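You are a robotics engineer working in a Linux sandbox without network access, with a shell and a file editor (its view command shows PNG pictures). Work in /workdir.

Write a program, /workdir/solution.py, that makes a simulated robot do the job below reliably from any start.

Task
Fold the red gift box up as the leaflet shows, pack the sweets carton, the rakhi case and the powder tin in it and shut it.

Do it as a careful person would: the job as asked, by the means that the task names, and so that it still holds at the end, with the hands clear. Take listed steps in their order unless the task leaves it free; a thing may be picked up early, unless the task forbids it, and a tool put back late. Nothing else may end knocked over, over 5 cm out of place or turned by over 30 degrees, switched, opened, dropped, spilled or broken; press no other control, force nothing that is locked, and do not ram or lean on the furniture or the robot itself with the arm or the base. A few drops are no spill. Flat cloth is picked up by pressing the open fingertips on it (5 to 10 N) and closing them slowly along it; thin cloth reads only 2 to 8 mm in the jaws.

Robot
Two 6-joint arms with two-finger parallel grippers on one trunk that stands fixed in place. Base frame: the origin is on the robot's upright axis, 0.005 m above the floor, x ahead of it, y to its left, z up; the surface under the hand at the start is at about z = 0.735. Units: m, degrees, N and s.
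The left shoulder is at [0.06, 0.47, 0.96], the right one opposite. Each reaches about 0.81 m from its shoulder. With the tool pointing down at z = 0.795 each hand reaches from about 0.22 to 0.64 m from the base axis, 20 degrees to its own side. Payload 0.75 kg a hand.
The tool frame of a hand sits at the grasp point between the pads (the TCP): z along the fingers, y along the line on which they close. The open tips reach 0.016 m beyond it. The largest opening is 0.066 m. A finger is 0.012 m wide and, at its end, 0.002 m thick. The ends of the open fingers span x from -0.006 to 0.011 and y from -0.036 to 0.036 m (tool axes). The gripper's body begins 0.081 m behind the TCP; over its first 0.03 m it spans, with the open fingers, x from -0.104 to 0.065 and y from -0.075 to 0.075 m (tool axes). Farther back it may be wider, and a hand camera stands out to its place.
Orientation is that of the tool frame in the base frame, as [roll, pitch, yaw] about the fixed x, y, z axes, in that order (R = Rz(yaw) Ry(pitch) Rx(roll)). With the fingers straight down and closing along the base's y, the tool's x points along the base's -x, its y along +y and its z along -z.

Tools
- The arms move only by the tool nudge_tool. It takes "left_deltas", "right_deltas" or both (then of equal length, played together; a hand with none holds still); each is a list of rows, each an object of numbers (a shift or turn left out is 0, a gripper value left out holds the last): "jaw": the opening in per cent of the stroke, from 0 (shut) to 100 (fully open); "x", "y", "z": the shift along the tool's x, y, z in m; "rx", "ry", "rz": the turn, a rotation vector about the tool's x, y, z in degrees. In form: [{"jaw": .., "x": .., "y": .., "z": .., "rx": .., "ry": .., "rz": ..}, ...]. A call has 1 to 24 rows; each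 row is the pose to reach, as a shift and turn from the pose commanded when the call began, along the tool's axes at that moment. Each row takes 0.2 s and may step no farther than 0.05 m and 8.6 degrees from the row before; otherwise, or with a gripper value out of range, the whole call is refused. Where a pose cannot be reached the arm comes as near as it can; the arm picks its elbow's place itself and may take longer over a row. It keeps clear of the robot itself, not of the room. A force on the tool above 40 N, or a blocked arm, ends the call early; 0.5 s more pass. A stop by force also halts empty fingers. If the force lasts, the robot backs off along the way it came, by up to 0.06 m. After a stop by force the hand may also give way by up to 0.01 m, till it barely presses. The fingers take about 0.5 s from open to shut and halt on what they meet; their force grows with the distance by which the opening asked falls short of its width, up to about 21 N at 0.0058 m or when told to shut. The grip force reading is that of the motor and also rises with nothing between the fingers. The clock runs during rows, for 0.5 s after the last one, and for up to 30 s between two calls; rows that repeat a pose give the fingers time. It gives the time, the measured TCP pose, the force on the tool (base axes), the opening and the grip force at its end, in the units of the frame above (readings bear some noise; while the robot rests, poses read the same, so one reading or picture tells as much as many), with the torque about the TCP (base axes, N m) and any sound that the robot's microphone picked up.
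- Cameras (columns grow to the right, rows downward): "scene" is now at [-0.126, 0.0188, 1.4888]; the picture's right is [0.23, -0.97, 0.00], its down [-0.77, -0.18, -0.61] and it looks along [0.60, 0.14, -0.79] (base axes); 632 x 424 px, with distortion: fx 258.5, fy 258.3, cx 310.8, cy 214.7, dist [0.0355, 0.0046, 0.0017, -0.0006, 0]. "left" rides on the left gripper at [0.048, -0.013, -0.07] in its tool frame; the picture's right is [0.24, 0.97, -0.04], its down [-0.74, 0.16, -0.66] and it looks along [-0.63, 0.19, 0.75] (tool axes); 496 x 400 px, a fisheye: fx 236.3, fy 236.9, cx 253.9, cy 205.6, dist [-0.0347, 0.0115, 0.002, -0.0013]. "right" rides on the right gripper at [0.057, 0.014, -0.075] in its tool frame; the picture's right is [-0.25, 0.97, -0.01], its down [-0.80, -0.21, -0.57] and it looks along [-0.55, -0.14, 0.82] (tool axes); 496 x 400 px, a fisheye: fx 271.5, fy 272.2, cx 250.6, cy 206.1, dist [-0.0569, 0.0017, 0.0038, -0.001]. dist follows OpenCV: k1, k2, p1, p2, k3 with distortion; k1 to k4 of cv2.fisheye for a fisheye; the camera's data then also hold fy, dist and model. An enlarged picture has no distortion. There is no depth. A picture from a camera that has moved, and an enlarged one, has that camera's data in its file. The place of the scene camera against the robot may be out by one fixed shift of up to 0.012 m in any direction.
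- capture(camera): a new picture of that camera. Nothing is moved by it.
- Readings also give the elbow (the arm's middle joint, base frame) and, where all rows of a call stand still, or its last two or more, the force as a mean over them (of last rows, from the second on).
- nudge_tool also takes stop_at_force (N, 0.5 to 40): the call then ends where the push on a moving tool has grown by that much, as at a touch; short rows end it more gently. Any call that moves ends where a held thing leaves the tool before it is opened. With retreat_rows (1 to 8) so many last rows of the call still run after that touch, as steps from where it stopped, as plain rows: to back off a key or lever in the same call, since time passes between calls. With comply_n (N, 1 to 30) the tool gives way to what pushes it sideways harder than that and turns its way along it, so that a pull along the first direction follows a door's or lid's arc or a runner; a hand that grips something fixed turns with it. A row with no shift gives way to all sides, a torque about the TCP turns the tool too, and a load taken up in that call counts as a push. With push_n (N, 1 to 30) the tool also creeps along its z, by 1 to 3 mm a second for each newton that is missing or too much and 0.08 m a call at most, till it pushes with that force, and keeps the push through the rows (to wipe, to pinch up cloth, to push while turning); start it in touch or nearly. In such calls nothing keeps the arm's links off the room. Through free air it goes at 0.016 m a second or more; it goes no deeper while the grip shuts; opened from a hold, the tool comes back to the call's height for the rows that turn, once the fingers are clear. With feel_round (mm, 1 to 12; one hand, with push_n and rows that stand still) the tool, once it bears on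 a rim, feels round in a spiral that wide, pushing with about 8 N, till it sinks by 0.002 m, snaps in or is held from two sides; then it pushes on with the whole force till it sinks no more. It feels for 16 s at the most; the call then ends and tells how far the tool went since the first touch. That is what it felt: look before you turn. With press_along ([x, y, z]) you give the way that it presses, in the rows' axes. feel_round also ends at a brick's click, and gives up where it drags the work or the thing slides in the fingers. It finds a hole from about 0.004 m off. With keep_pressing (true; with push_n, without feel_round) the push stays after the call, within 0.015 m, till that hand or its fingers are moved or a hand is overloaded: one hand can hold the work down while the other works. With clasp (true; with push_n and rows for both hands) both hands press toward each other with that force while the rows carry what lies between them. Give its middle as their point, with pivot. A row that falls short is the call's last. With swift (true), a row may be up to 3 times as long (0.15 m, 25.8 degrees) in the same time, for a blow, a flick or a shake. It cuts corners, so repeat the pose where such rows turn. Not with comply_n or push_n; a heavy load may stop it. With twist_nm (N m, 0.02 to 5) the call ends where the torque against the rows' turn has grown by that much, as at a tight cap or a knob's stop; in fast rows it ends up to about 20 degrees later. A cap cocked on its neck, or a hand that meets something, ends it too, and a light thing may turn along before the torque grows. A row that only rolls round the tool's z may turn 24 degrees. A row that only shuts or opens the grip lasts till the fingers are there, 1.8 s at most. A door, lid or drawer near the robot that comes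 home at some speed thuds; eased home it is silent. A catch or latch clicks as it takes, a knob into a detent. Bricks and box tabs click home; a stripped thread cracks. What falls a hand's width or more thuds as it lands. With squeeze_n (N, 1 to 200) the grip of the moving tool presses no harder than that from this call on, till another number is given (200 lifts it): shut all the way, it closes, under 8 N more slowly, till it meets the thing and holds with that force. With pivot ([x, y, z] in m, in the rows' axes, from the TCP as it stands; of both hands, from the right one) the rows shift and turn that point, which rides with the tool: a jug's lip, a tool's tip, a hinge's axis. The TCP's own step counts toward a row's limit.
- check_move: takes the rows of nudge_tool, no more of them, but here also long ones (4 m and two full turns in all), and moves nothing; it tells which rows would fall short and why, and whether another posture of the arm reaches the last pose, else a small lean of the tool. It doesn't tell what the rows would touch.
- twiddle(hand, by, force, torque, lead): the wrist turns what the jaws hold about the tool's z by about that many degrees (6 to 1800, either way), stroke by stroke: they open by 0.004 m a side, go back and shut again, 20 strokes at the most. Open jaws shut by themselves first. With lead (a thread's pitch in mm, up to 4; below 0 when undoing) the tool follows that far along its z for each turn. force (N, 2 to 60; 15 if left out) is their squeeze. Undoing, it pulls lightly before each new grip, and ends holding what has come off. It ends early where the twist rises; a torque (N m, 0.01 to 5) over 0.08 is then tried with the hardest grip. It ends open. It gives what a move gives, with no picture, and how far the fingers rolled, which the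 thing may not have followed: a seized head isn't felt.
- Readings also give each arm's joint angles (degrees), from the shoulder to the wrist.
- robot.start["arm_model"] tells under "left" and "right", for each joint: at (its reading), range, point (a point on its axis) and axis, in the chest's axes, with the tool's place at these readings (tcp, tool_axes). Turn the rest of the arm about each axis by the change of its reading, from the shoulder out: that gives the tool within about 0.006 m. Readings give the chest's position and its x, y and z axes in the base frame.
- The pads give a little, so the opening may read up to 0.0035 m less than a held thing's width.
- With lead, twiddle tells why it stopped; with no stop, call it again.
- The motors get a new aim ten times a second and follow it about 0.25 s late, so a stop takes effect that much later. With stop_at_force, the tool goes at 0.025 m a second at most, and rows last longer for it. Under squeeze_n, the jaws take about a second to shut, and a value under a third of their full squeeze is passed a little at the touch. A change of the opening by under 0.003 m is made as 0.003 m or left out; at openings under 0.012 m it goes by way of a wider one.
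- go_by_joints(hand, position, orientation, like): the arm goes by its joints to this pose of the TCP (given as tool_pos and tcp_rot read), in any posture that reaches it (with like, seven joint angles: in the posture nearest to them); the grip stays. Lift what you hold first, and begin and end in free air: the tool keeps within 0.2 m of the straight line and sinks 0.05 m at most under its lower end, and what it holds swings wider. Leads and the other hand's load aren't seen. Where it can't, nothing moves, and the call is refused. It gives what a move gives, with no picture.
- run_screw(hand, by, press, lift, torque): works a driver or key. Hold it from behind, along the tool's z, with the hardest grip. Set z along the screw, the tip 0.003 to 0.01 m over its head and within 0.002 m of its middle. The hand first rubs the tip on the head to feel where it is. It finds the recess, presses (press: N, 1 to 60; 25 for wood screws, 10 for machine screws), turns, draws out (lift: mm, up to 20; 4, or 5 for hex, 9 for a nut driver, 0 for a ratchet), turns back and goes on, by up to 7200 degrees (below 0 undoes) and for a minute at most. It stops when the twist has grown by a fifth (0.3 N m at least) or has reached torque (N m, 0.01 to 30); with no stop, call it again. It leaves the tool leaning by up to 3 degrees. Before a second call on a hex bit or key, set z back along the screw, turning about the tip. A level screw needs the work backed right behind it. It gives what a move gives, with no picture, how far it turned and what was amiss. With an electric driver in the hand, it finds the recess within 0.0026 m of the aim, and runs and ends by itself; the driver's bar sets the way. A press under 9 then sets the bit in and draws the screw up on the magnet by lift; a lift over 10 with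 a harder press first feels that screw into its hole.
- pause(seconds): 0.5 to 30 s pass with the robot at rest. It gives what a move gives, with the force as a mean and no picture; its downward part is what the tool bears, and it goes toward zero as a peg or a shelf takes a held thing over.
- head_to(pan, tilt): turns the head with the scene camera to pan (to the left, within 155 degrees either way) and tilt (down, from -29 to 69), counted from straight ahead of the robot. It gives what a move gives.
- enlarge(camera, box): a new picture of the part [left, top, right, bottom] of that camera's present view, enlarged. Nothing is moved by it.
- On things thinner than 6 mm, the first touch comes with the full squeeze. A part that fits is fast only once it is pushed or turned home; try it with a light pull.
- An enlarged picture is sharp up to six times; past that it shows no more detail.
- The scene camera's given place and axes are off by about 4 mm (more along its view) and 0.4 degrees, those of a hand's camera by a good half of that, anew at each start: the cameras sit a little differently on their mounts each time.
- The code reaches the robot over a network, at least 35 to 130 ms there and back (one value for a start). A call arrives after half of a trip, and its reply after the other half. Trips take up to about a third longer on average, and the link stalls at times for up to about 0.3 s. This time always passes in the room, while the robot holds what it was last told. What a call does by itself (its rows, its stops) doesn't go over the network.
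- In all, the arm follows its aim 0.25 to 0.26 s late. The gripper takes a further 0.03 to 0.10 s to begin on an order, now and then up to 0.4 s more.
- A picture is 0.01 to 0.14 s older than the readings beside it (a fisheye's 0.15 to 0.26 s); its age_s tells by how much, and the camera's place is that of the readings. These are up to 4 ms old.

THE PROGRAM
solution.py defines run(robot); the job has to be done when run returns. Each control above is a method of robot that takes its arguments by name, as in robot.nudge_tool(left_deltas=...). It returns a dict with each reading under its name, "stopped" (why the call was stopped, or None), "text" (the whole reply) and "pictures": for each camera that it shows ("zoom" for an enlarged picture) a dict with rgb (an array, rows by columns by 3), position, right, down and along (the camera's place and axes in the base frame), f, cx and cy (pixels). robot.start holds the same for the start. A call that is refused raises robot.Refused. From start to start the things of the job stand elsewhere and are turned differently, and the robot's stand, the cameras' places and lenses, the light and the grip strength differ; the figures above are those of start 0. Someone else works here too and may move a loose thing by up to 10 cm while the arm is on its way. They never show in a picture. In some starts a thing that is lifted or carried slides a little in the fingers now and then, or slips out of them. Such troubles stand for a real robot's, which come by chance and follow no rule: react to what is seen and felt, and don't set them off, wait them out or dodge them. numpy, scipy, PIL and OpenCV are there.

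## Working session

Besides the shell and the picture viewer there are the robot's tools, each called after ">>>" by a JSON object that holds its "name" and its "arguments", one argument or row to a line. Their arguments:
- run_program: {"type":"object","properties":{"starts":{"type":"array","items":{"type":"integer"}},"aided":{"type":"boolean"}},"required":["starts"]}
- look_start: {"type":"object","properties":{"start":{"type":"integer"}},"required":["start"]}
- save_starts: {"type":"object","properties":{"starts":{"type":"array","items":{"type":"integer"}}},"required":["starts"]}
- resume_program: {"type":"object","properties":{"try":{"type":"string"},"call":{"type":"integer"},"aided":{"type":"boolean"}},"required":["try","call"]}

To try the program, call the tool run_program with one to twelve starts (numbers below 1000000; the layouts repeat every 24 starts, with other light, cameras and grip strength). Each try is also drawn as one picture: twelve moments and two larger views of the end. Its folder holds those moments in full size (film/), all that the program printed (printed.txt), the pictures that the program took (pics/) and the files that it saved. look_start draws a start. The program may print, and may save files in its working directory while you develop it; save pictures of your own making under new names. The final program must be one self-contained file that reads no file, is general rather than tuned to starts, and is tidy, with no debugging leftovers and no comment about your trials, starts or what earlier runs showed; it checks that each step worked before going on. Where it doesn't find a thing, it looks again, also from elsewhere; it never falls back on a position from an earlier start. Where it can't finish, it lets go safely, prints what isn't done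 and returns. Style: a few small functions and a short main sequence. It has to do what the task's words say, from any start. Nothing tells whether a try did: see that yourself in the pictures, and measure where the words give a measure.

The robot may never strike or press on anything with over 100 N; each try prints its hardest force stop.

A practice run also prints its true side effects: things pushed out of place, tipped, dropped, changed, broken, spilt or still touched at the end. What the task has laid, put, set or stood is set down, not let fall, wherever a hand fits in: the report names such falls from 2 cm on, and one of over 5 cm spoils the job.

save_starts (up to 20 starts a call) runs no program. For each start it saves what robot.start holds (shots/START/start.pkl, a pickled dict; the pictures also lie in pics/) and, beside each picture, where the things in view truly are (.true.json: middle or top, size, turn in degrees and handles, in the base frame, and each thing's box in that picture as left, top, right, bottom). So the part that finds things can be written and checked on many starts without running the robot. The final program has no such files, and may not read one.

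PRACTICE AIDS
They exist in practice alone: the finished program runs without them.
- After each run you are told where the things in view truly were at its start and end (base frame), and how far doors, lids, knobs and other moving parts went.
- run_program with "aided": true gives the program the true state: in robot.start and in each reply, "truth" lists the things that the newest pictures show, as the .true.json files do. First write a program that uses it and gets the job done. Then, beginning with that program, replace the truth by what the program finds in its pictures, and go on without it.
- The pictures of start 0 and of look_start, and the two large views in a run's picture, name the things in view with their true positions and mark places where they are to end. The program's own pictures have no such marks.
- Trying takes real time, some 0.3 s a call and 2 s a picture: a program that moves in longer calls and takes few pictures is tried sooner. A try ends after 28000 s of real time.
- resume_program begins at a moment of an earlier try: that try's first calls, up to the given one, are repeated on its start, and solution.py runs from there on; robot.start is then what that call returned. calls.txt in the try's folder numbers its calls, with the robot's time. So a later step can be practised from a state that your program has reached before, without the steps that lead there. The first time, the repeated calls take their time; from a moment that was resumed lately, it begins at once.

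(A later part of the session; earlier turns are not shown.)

View /workdir/runs/115_start723/film.png

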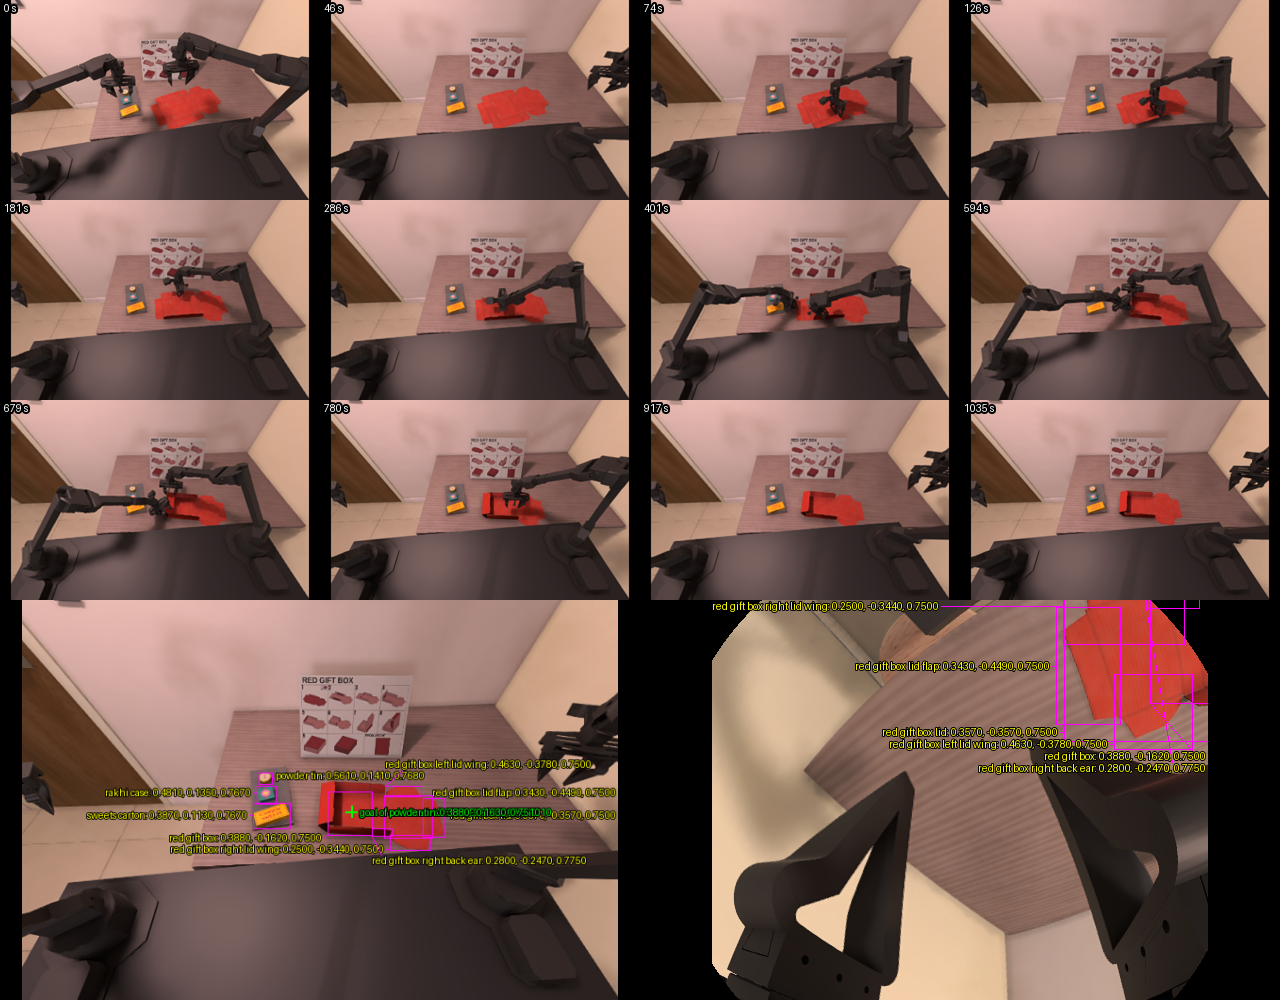

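```bash
cd /workdir && sed -n '270,540p' runs/115_start723/calls.txt | cut -c1-110
```

```text
270 509.8 s nudge_tool
271 511.4 s nudge_tool
272 516.7 s nudge_tool
273 516.9 s enlarge
274 517.0 s capture
275 522.7 s nudge_tool
276 524.9 s nudge_tool
277 527.9 s nudge_tool
278 528.0 s enlarge
279 528.2 s capture
280 529.1 s nudge_tool
281 531.5 s nudge_tool
282 532.9 s nudge_tool
283 534.3 s nudge_tool
284 535.7 s nudge_tool
285 537.6 s nudge_tool
286 538.8 s nudge_tool
287 540.8 s nudge_tool
288 542.0 s nudge_tool
289 543.8 s nudge_tool
290 543.9 s enlarge
291 544.1 s capture
292 545.3 s nudge_tool
293 546.1 s nudge_tool
294 547.1 s nudge_tool
295 549.0 s nudge_tool
296 550.8 s nudge_tool
297 552.8 s nudge_tool
298 558.9 s nudge_tool
299 560.2 s nudge_tool
300 561.9 s nudge_tool
301 567.9 s nudge_tool
302 569.3 s nudge_tool
303 570.5 s nudge_tool
304 576.5 s nudge_tool
305 578.2 s nudge_tool
306 579.4 s nudge_tool
307 585.4 s nudge_tool
308 586.8 s nudge_tool
309 588.0 s nudge_tool
310 594.0 s nudge_tool
311 595.4 s nudge_tool
312 596.7 s nudge_tool
313 602.7 s nudge_tool
314 604.5 s nudge_tool
315 606.2 s nudge_tool
316 607.6 s nudge_tool
317 609.0 s nudge_tool
318 610.3 s nudge_tool
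319 611.7 s nudge_tool
320 613.1 s nudge_tool
321 614.9 s nudge_tool
322 616.3 s nudge_tool
323 617.9 s nudge_tool
324 619.3 s nudge_tool
325 620.5 s nudge_tool
326 624.8 s nudge_tool
327 625.6 s go_by_joints
328 627.0 s nudge_tool
329 631.6 s nudge_tool
330 632.5 s go_by_joints
331 632.6 s enlarge
332 639.3 s nudge_tool
333 639.4 s enlarge
334 639.5 s capture
335 644.7 s capture
336 644.9 s enlarge
337 653.2 s nudge_tool
338 656.9 s nudge_tool
339 657.0 s enlarge
340 657.1 s capture
341 658.4 s nudge_tool
342 659.4 s nudge_tool
343 660.4 s nudge_tool
344 661.2 s nudge_tool
345 662.8 s nudge_tool
346 667.7 s nudge_tool
347 667.8 s enlarge
348 667.9 s capture
349 672.7 s nudge_tool
350 675.7 s nudge_tool
351 675.9 s enlarge
352 676.0 s capture
353 677.0 s nudge_tool
354 679.2 s nudge_tool
355 680.7 s nudge_tool
356 681.6 s nudge_tool
357 682.9 s nudge_tool
358 684.3 s nudge_tool
359 685.5 s nudge_tool
360 689.5 s nudge_tool
361 690.4 s go_by_joints
362 691.6 s nudge_tool
363 696.5 s nudge_tool
364 697.3 s go_by_joints
365 697.4 s enlarge
366 704.1 s nudge_tool
367 704.2 s enlarge
368 704.3 s capture
369 712.9 s nudge_tool
370 716.5 s nudge_tool
371 716.6 s enlarge
372 716.8 s capture
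373 717.9 s nudge_tool
374 719.0 s nudge_tool
375 719.8 s nudge_tool
376 721.4 s nudge_tool
377 726.3 s nudge_tool
378 726.4 s enlarge
379 726.5 s capture
380 731.1 s nudge_tool
381 734.2 s nudge_tool
382 734.3 s enlarge
383 734.4 s capture
384 735.4 s nudge_tool
385 737.6 s nudge_tool
386 739.0 s nudge_tool
387 741.3 s nudge_tool
388 742.5 s nudge_tool
389 746.5 s nudge_tool
390 747.4 s go_by_joints
391 748.8 s nudge_tool
392 753.7 s nudge_tool
393 754.5 s go_by_joints
394 754.6 s enlarge
395 761.3 s nudge_tool
396 761.4 s enlarge
397 761.5 s capture
398 766.7 s capture
399 766.9 s enlarge
400 775.3 s nudge_tool
401 779.2 s nudge_tool
402 779.3 s enlarge
403 779.4 s capture
404 779.7 s capture
405 779.9 s enlarge
406 781.2 s nudge_tool
407 782.2 s nudge_tool
408 783.2 s nudge_tool
409 784.0 s nudge_tool
410 785.6 s nudge_tool
411 790.5 s nudge_tool
412 790.6 s enlarge
413 790.8 s capture
414 795.6 s nudge_tool
415 796.5 s nudge_tool
416 797.7 s nudge_tool
417 800.0 s nudge_tool
418 801.2 s nudge_tool
419 804.8 s nudge_tool
420 805.7 s go_by_joints
421 806.9 s nudge_tool
422 811.7 s nudge_tool
423 812.6 s go_by_joints
424 812.7 s enlarge
425 819.4 s nudge_tool
426 819.5 s enlarge
427 819.7 s capture
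428 824.8 s capture
429 825.0 s enlarge
430 833.4 s nudge_tool
431 841.0 s nudge_tool
432 841.1 s enlarge
433 841.3 s capture
434 842.9 s nudge_tool
435 844.3 s nudge_tool
436 846.1 s nudge_tool
437 848.0 s nudge_tool
438 849.4 s nudge_tool
439 849.5 s enlarge
440 849.6 s capture
441 854.3 s nudge_tool
442 854.4 s enlarge
443 854.5 s capture
444 855.8 s nudge_tool
445 856.8 s nudge_tool
446 858.2 s nudge_tool
447 863.1 s nudge_tool
448 863.2 s enlarge
449 863.3 s capture
450 868.1 s nudge_tool
451 871.2 s nudge_tool
452 871.3 s enlarge
453 871.4 s capture
454 872.4 s nudge_tool
455 874.6 s nudge_tool
456 876.0 s nudge_tool
457 877.5 s nudge_tool
458 883.5 s nudge_tool
459 884.9 s nudge_tool
460 886.3 s nudge_tool
461 887.7 s nudge_tool
462 889.1 s nudge_tool
463 890.3 s nudge_tool
464 894.4 s nudge_tool
465 895.2 s go_by_joints
466 896.4 s nudge_tool
467 901.1 s nudge_tool
468 901.9 s go_by_joints
469 902.0 s enlarge
470 908.7 s nudge_tool
471 908.8 s enlarge
472 908.9 s capture
473 917.3 s nudge_tool
474 921.0 s nudge_tool
475 921.1 s enlarge
476 921.2 s capture
477 922.4 s nudge_tool
478 923.4 s nudge_tool
479 924.4 s nudge_tool
480 925.2 s nudge_tool
481 926.9 s nudge_tool
482 931.7 s nudge_tool
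483 931.8 s enlarge
484 932.0 s capture
485 936.6 s nudge_tool
486 939.6 s nudge_tool
487 939.7 s enlarge
488 939.8 s capture
489 941.2 s nudge_tool
490 942.2 s nudge_tool
491 943.4 s nudge_tool
492 945.6 s nudge_tool
493 946.8 s nudge_tool
494 949.1 s nudge_tool
495 950.3 s nudge_tool
496 954.3 s nudge_tool
497 955.2 s go_by_joints
498 956.4 s nudge_tool
499 961.2 s nudge_tool
500 962.1 s go_by_joints
501 962.2 s enlarge
502 968.9 s nudge_tool
503 969.0 s enlarge
504 969.1 s capture
505 974.0 s capture
506 974.2 s enlarge
507 982.5 s nudge_tool
508 986.1 s nudge_tool
509 986.2 s enlarge
510 986.4 s capture
511 987.6 s nudge_tool
512 988.6 s nudge_tool
513 989.6 s nudge_tool
514 991.3 s nudge_tool
515 996.1 s nudge_tool
516 996.3 s enlarge
517 996.4 s capture
518 1001.0 s nudge_tool
519 1004.0 s nudge_tool
520 1004.1 s enlarge
521 1004.3 s capture
522 1005.3 s nudge_tool
523 1007.5 s nudge_tool
524 1008.9 s nudge_tool
525 1010.4 s nudge_tool
526 1016.4 s nudge_tool
527 1017.6 s nudge_tool
528 1018.8 s nudge_tool
529 1019.7 s nudge_tool
530 1021.2 s nudge_tool
531 1023.0 s nudge_tool
532 1024.2 s nudge_tool
533 1028.2 s nudge_tool
534 1029.1 s go_by_joints
535 1030.3 s nudge_tool
536 1034.3 s nudge_tool
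537 1035.2 s go_by_joints
```

```bash
cd /workdir && cat src/h_main.py src/e_work.py
```

```text
# ---------------------------------------------------------------- the job

LID_DOUBTS = [sweep("back", "lid", flap=0) + sweep("back", "lid", flap=60), "flap", *WING_GRIPS]
STEPS = [("find the box and the gifts", survey, []),
         ("raise the sides", raise_sides, []),
         ("bring the box between the hands", bring_in_left, []),
         ("turn the front ears in", lambda rig: turn_ears(rig, "front", ON_INNER_WALL), ["far front ear", "near front ear"]),
         ("raise and lock the front wall", lock_front, [sweep("front", "inner", rim=8) + [TRAY]]),
         ("turn the back ears in", lambda rig: turn_ears(rig, "back", ON_RIM), ["far back ear", "near back ear"]),
         ("raise the back wall and crease the lid", crease_lid, LID_DOUBTS),
         ("pack the gifts", pack, []),
         ("shut the lid", shut, LID_DOUBTS)]


def take_stock(rig, doubts):
    """See from the head, and then from a hand as well, where the box is and how its creases stand."""
    rig.belief.expect("pitch", 0, 0.01)
    for name, angle in rig.belief.angles.items():
        rig.belief.expect(name, angle, 0.5 if name in TRAY and "click" in rig.heard else 0.1 + abs(angle) / 20)
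    rig.look(doubts=doubts[:1], shift=10)
    rig.travel("right", lookout(rig, "right", (0, -50, rig.clear_height() - rig.belief.x[2] + 40), 0, 0, -45), jaw=66, rest=2)
    rig.look("right", doubts=doubts)
    rig.park("right")


def attempt(rig, step, doubts):
    """Do a step; after a mishap let go, take stock and try again. Returns the last complaint, if any."""
    complaint = None
    for _ in range(7):
        try:
            rig.retrying = bool(complaint)
            if rig.retrying and rig.table is not None:
                take_stock(rig, doubts)
            return step(rig)
        except (Failed, rig.robot.Refused) as mishap:
            complaint = str(mishap)
            let_go(rig)
    return complaint


def run(robot):
    rig = Rig(robot)
    for k, (_, step, doubts) in enumerate(STEPS):
        if complaint := attempt(rig, step, doubts):
            print(f"Stopped because {complaint}. Not done:", "; ".join(what for what, _, _ in STEPS[k:]))
            return
    let_go(rig)
    print("The box is folded, packed and shut.")

# ---------------------------------------------------------------- working on the box, with poses in its frame

# What a hand has to do: any one of some ways, each a list of poses, taken either way round; each later way costs a toll more.
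# It may have to press down there with a force.
Need = namedtuple("Need", "hand opening ways toll force", defaults=[0, 0])
SIDES = {"far side": pose((91, 0, CARD / 2), rot(-90 * Z)), "near side": pose((-91, 0, CARD / 2), rot(90 * Z))}
BEFORE = pose(-50 * Z)
DWELL = 9
STEEP = 43


def folded(angles):
    return panel_frames(np.eye(4), angles)


def astride(point, opening=0, tilt=0):
    """Jaws that close along y, tilted about x, with the fingertip of lesser y on a point (the other for a negative opening)."""
    return pose(point, rot(X * tilt)) @ pose(Y * opening / 2, DOWN)


def slewed(way, yaws):
    """Variants of a way, with the hand turned about the vertical through its fingertips."""
    return [[about(T[:3, 3], Z * yaw) @ T for T in way] for yaw in yaws]


def choose(rig, need, boxes, other=None):
    """The way that leaves the most room with the box at some poses: its cramp and its poses."""
    ways = [[T @ flip for T in way] for way in need.ways for flip in FLIPS]
    cramps = [rig.cramp(need.hand, [box @ T for box in boxes for T in way], need.opening, other, need.force) + k // 2 * need.toll
              for k, way in enumerate(ways)]
    return min(cramps), ways[np.argmin(cramps)]


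def best_way(rig, need, beside=()):
    """The poses of the way that leaves the most room, also to the other hand at some poses."""
    box = rig.belief.box
    return choose(rig, need, [box], rig.other_arm(need.hand, [box @ T for T in beside]))[1]


def follow(rig, hand, *path, push=(0, 0, 0), **options):
    box = rig.belief.box
    rig.move(hand, *[box @ T for T in path], push=box[:3, :3] @ push, **options)


def approach(rig, hand, T, jaw, doubts=()):
    """Go to a pose in free air, and make sure from there that the box is still in its place."""
    rig.travel(hand, rig.belief.box @ T, jaw=jaw, rest=1)
    rig.settle(hand, ASTRAY)
    moved = rig.look(hand, doubts=doubts)
    require(moved < 40, "the box was moved")
    if moved > 8:
        follow(rig, hand, T)


def press(rig, need, force, beside=()):
    """Hold the box down; returns the hand's pose."""
    T = best_way(rig, need, beside)[0]
    approach(rig, need.hand, raised(T, 60), need.opening)
    follow(rig, need.hand, raised(T, 12))
    rig.settle(need.hand, 1.2)
    follow(rig, need.hand, T, step=4, push=-force * Z)
    return T


def side_grip(rig, name, y=0):
    """The pose for pinching a side that stands; it leaves the side leaning out, clear of the lid's wing."""
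    return pose(Y * y) @ SIDES[name] @ pose(R=rot(X * min(rig.belief.angles[name] - 90, -3))) @ astride(25 * Z)


def sliding(rig, sides):
    angles = rig.belief.angles
    clear_of_lid = np.clip(angles["back"] + angles["lid"] - 55, 0, 50)
    grips = [side_grip(rig, name, clear_of_lid) for name in sides if angles[name] > STEEP]
    return Need("right", 36, [[grip @ BEFORE, grip] for grip in grips])


def slide(rig, goal, grips):
    """Pinch a side and slide the box to another pose."""
    rig.park("left")
    before, grip = choose(rig, grips, [rig.belief.box, goal])[1]
    approach(rig, "right", before, 36)
    follow(rig, "right", grip, step=15)
    require(rig.grip("right", 0) > 0.3, "the right hand missed the side")
    start = rig.belief.box
    rig.belief.x[[0, 1, 5]] = *goal[:2, 3], bearing(goal[:3, 0])
    rig.move("right", *[blend(start, goal, t) @ raised(grip, 2) for t in np.linspace(0, 1, 5)], goal @ grip, step=10)
    rig.grip("right", 30)
    rig.withdraw("right", 70)
    rig.look("right", shift=10)


def make_room(rig, *needs):
    """If the hands would be cramped or the board is in the way, and a side stands to take it by, slide the box to a better place.

    Returns how often it was slid."""
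    belief, grips = rig.belief, sliding(rig, SIDES)
    points = apply(inv(belief.box), edges_in_space(belief.x)[0][::3])
    borne = np.r_[0.85 * PANELS["floor"][1], [(0, -150, 0), (0, points[:, 1].max(), 0)]]
    floor = Block(belief.box, np.ptp(PANELS["floor"][1], axis=0))
    outside = [block for block in [DECK, *rig.blocks.values()] if floor.distance(block.frame[:3, 3], 2) > 0]

    def clearances(box):
        return np.array([block.clearance(apply(box, points)) + 10 for block in outside] + [rig.on_table(apply(box, borne)) + PLENTY + 15])

    def moved(change):
        return belief.box @ pose([*change[:2], 0], rot(Z * change[2] / 3))

    def cramp(box):
        return sum(choose(rig, need, [box])[0] for need in needs) + shortfall(rig.blocks["board"].clearance(apply(box, points)) + 10)

    def cost(change):
        lacking = np.maximum(PLENTY - clearances(belief.box), 0)
        passing = np.min([clearances(moved(t * change)) + (1 - t) * lacking for t in (1 / 3, 2 / 3, 1)], axis=0)
        return 3 * shortfall(passing) + 10 * norm(change) + choose(rig, grips, [belief.box, moved(change)])[0] + cramp(moved(change))

    for slides in range(3):
        worthwhile = 0.7 * cramp(belief.box) - 1500
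        if not grips.ways or worthwhile < choose(rig, grips, [belief.box])[0]:
            return slides
        start = min(np.array(list(product((0, -70, 50), (0, -60, 60), (0, -60, 60)))), key=cost)
        best = minimize(cost, start, method="Nelder-Mead", options={"initial_simplex": start + 25 * np.eye(4, 3), "maxfev": 70})
        if best.fun > worthwhile:
            return slides
        slide(rig, moved(best.x), grips)
    return 3


def ramp(start, end, n=12):
    """States of the creases on the way from one to another."""
    return [start | {name: start[name] + t * (end[name] - start[name]) for name in end} for t in np.linspace(0, 1, n)]


def crease(rig, hand, name, grip, peak, rest):
    """Carry a pinched panel until its creases are overbent, let them take a set, bring it back to about that and let go."""
    angles = rig.belief.angles
    for key in rest:
        rig.belief.expect(key, rest[key], 8)
    follow(rig, hand, *[folded(state)[name] @ grip for state in ramp(angles, peak)], step=10)
    rig.wait(DWELL)
    follow(rig, hand, *[folded(state)[name] @ grip for state in ramp(angles | peak, rest, 6)], step=12)
    rig.grip(hand, 26)
    rig.withdraw(hand, 60)


def bending(name, grips, angles, peak):
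    frames = [folded(state)[name] for state in ramp(angles, peak, 6)]
    return Need("right", 20, [[frames[0] @ grip @ BEFORE] + [T @ grip for T in frames] for grip in grips], 500)


def bend(rig, name, grips, peak, rest):
    """Pinch a panel that stands free at one of some grips, given on the flat blank, and crease it."""
    def panel():
        return folded(rig.belief.angles)[name]

    grip = inv(panel()) @ best_way(rig, bending(name, grips, rig.belief.angles, peak))[1]
    approach(rig, "right", panel() @ grip @ BEFORE, 32)
    follow(rig, "right", panel() @ grip @ pose(-35 * Z), panel() @ grip, step=15)
    require(rig.grip("right", 0, 10) > 0.3, f"the right hand missed the {name}")
    crease(rig, "right", name, grip, peak, rest)
    rig.look("right", doubts=[name, "flap"] if "wing" in name else [name])
```

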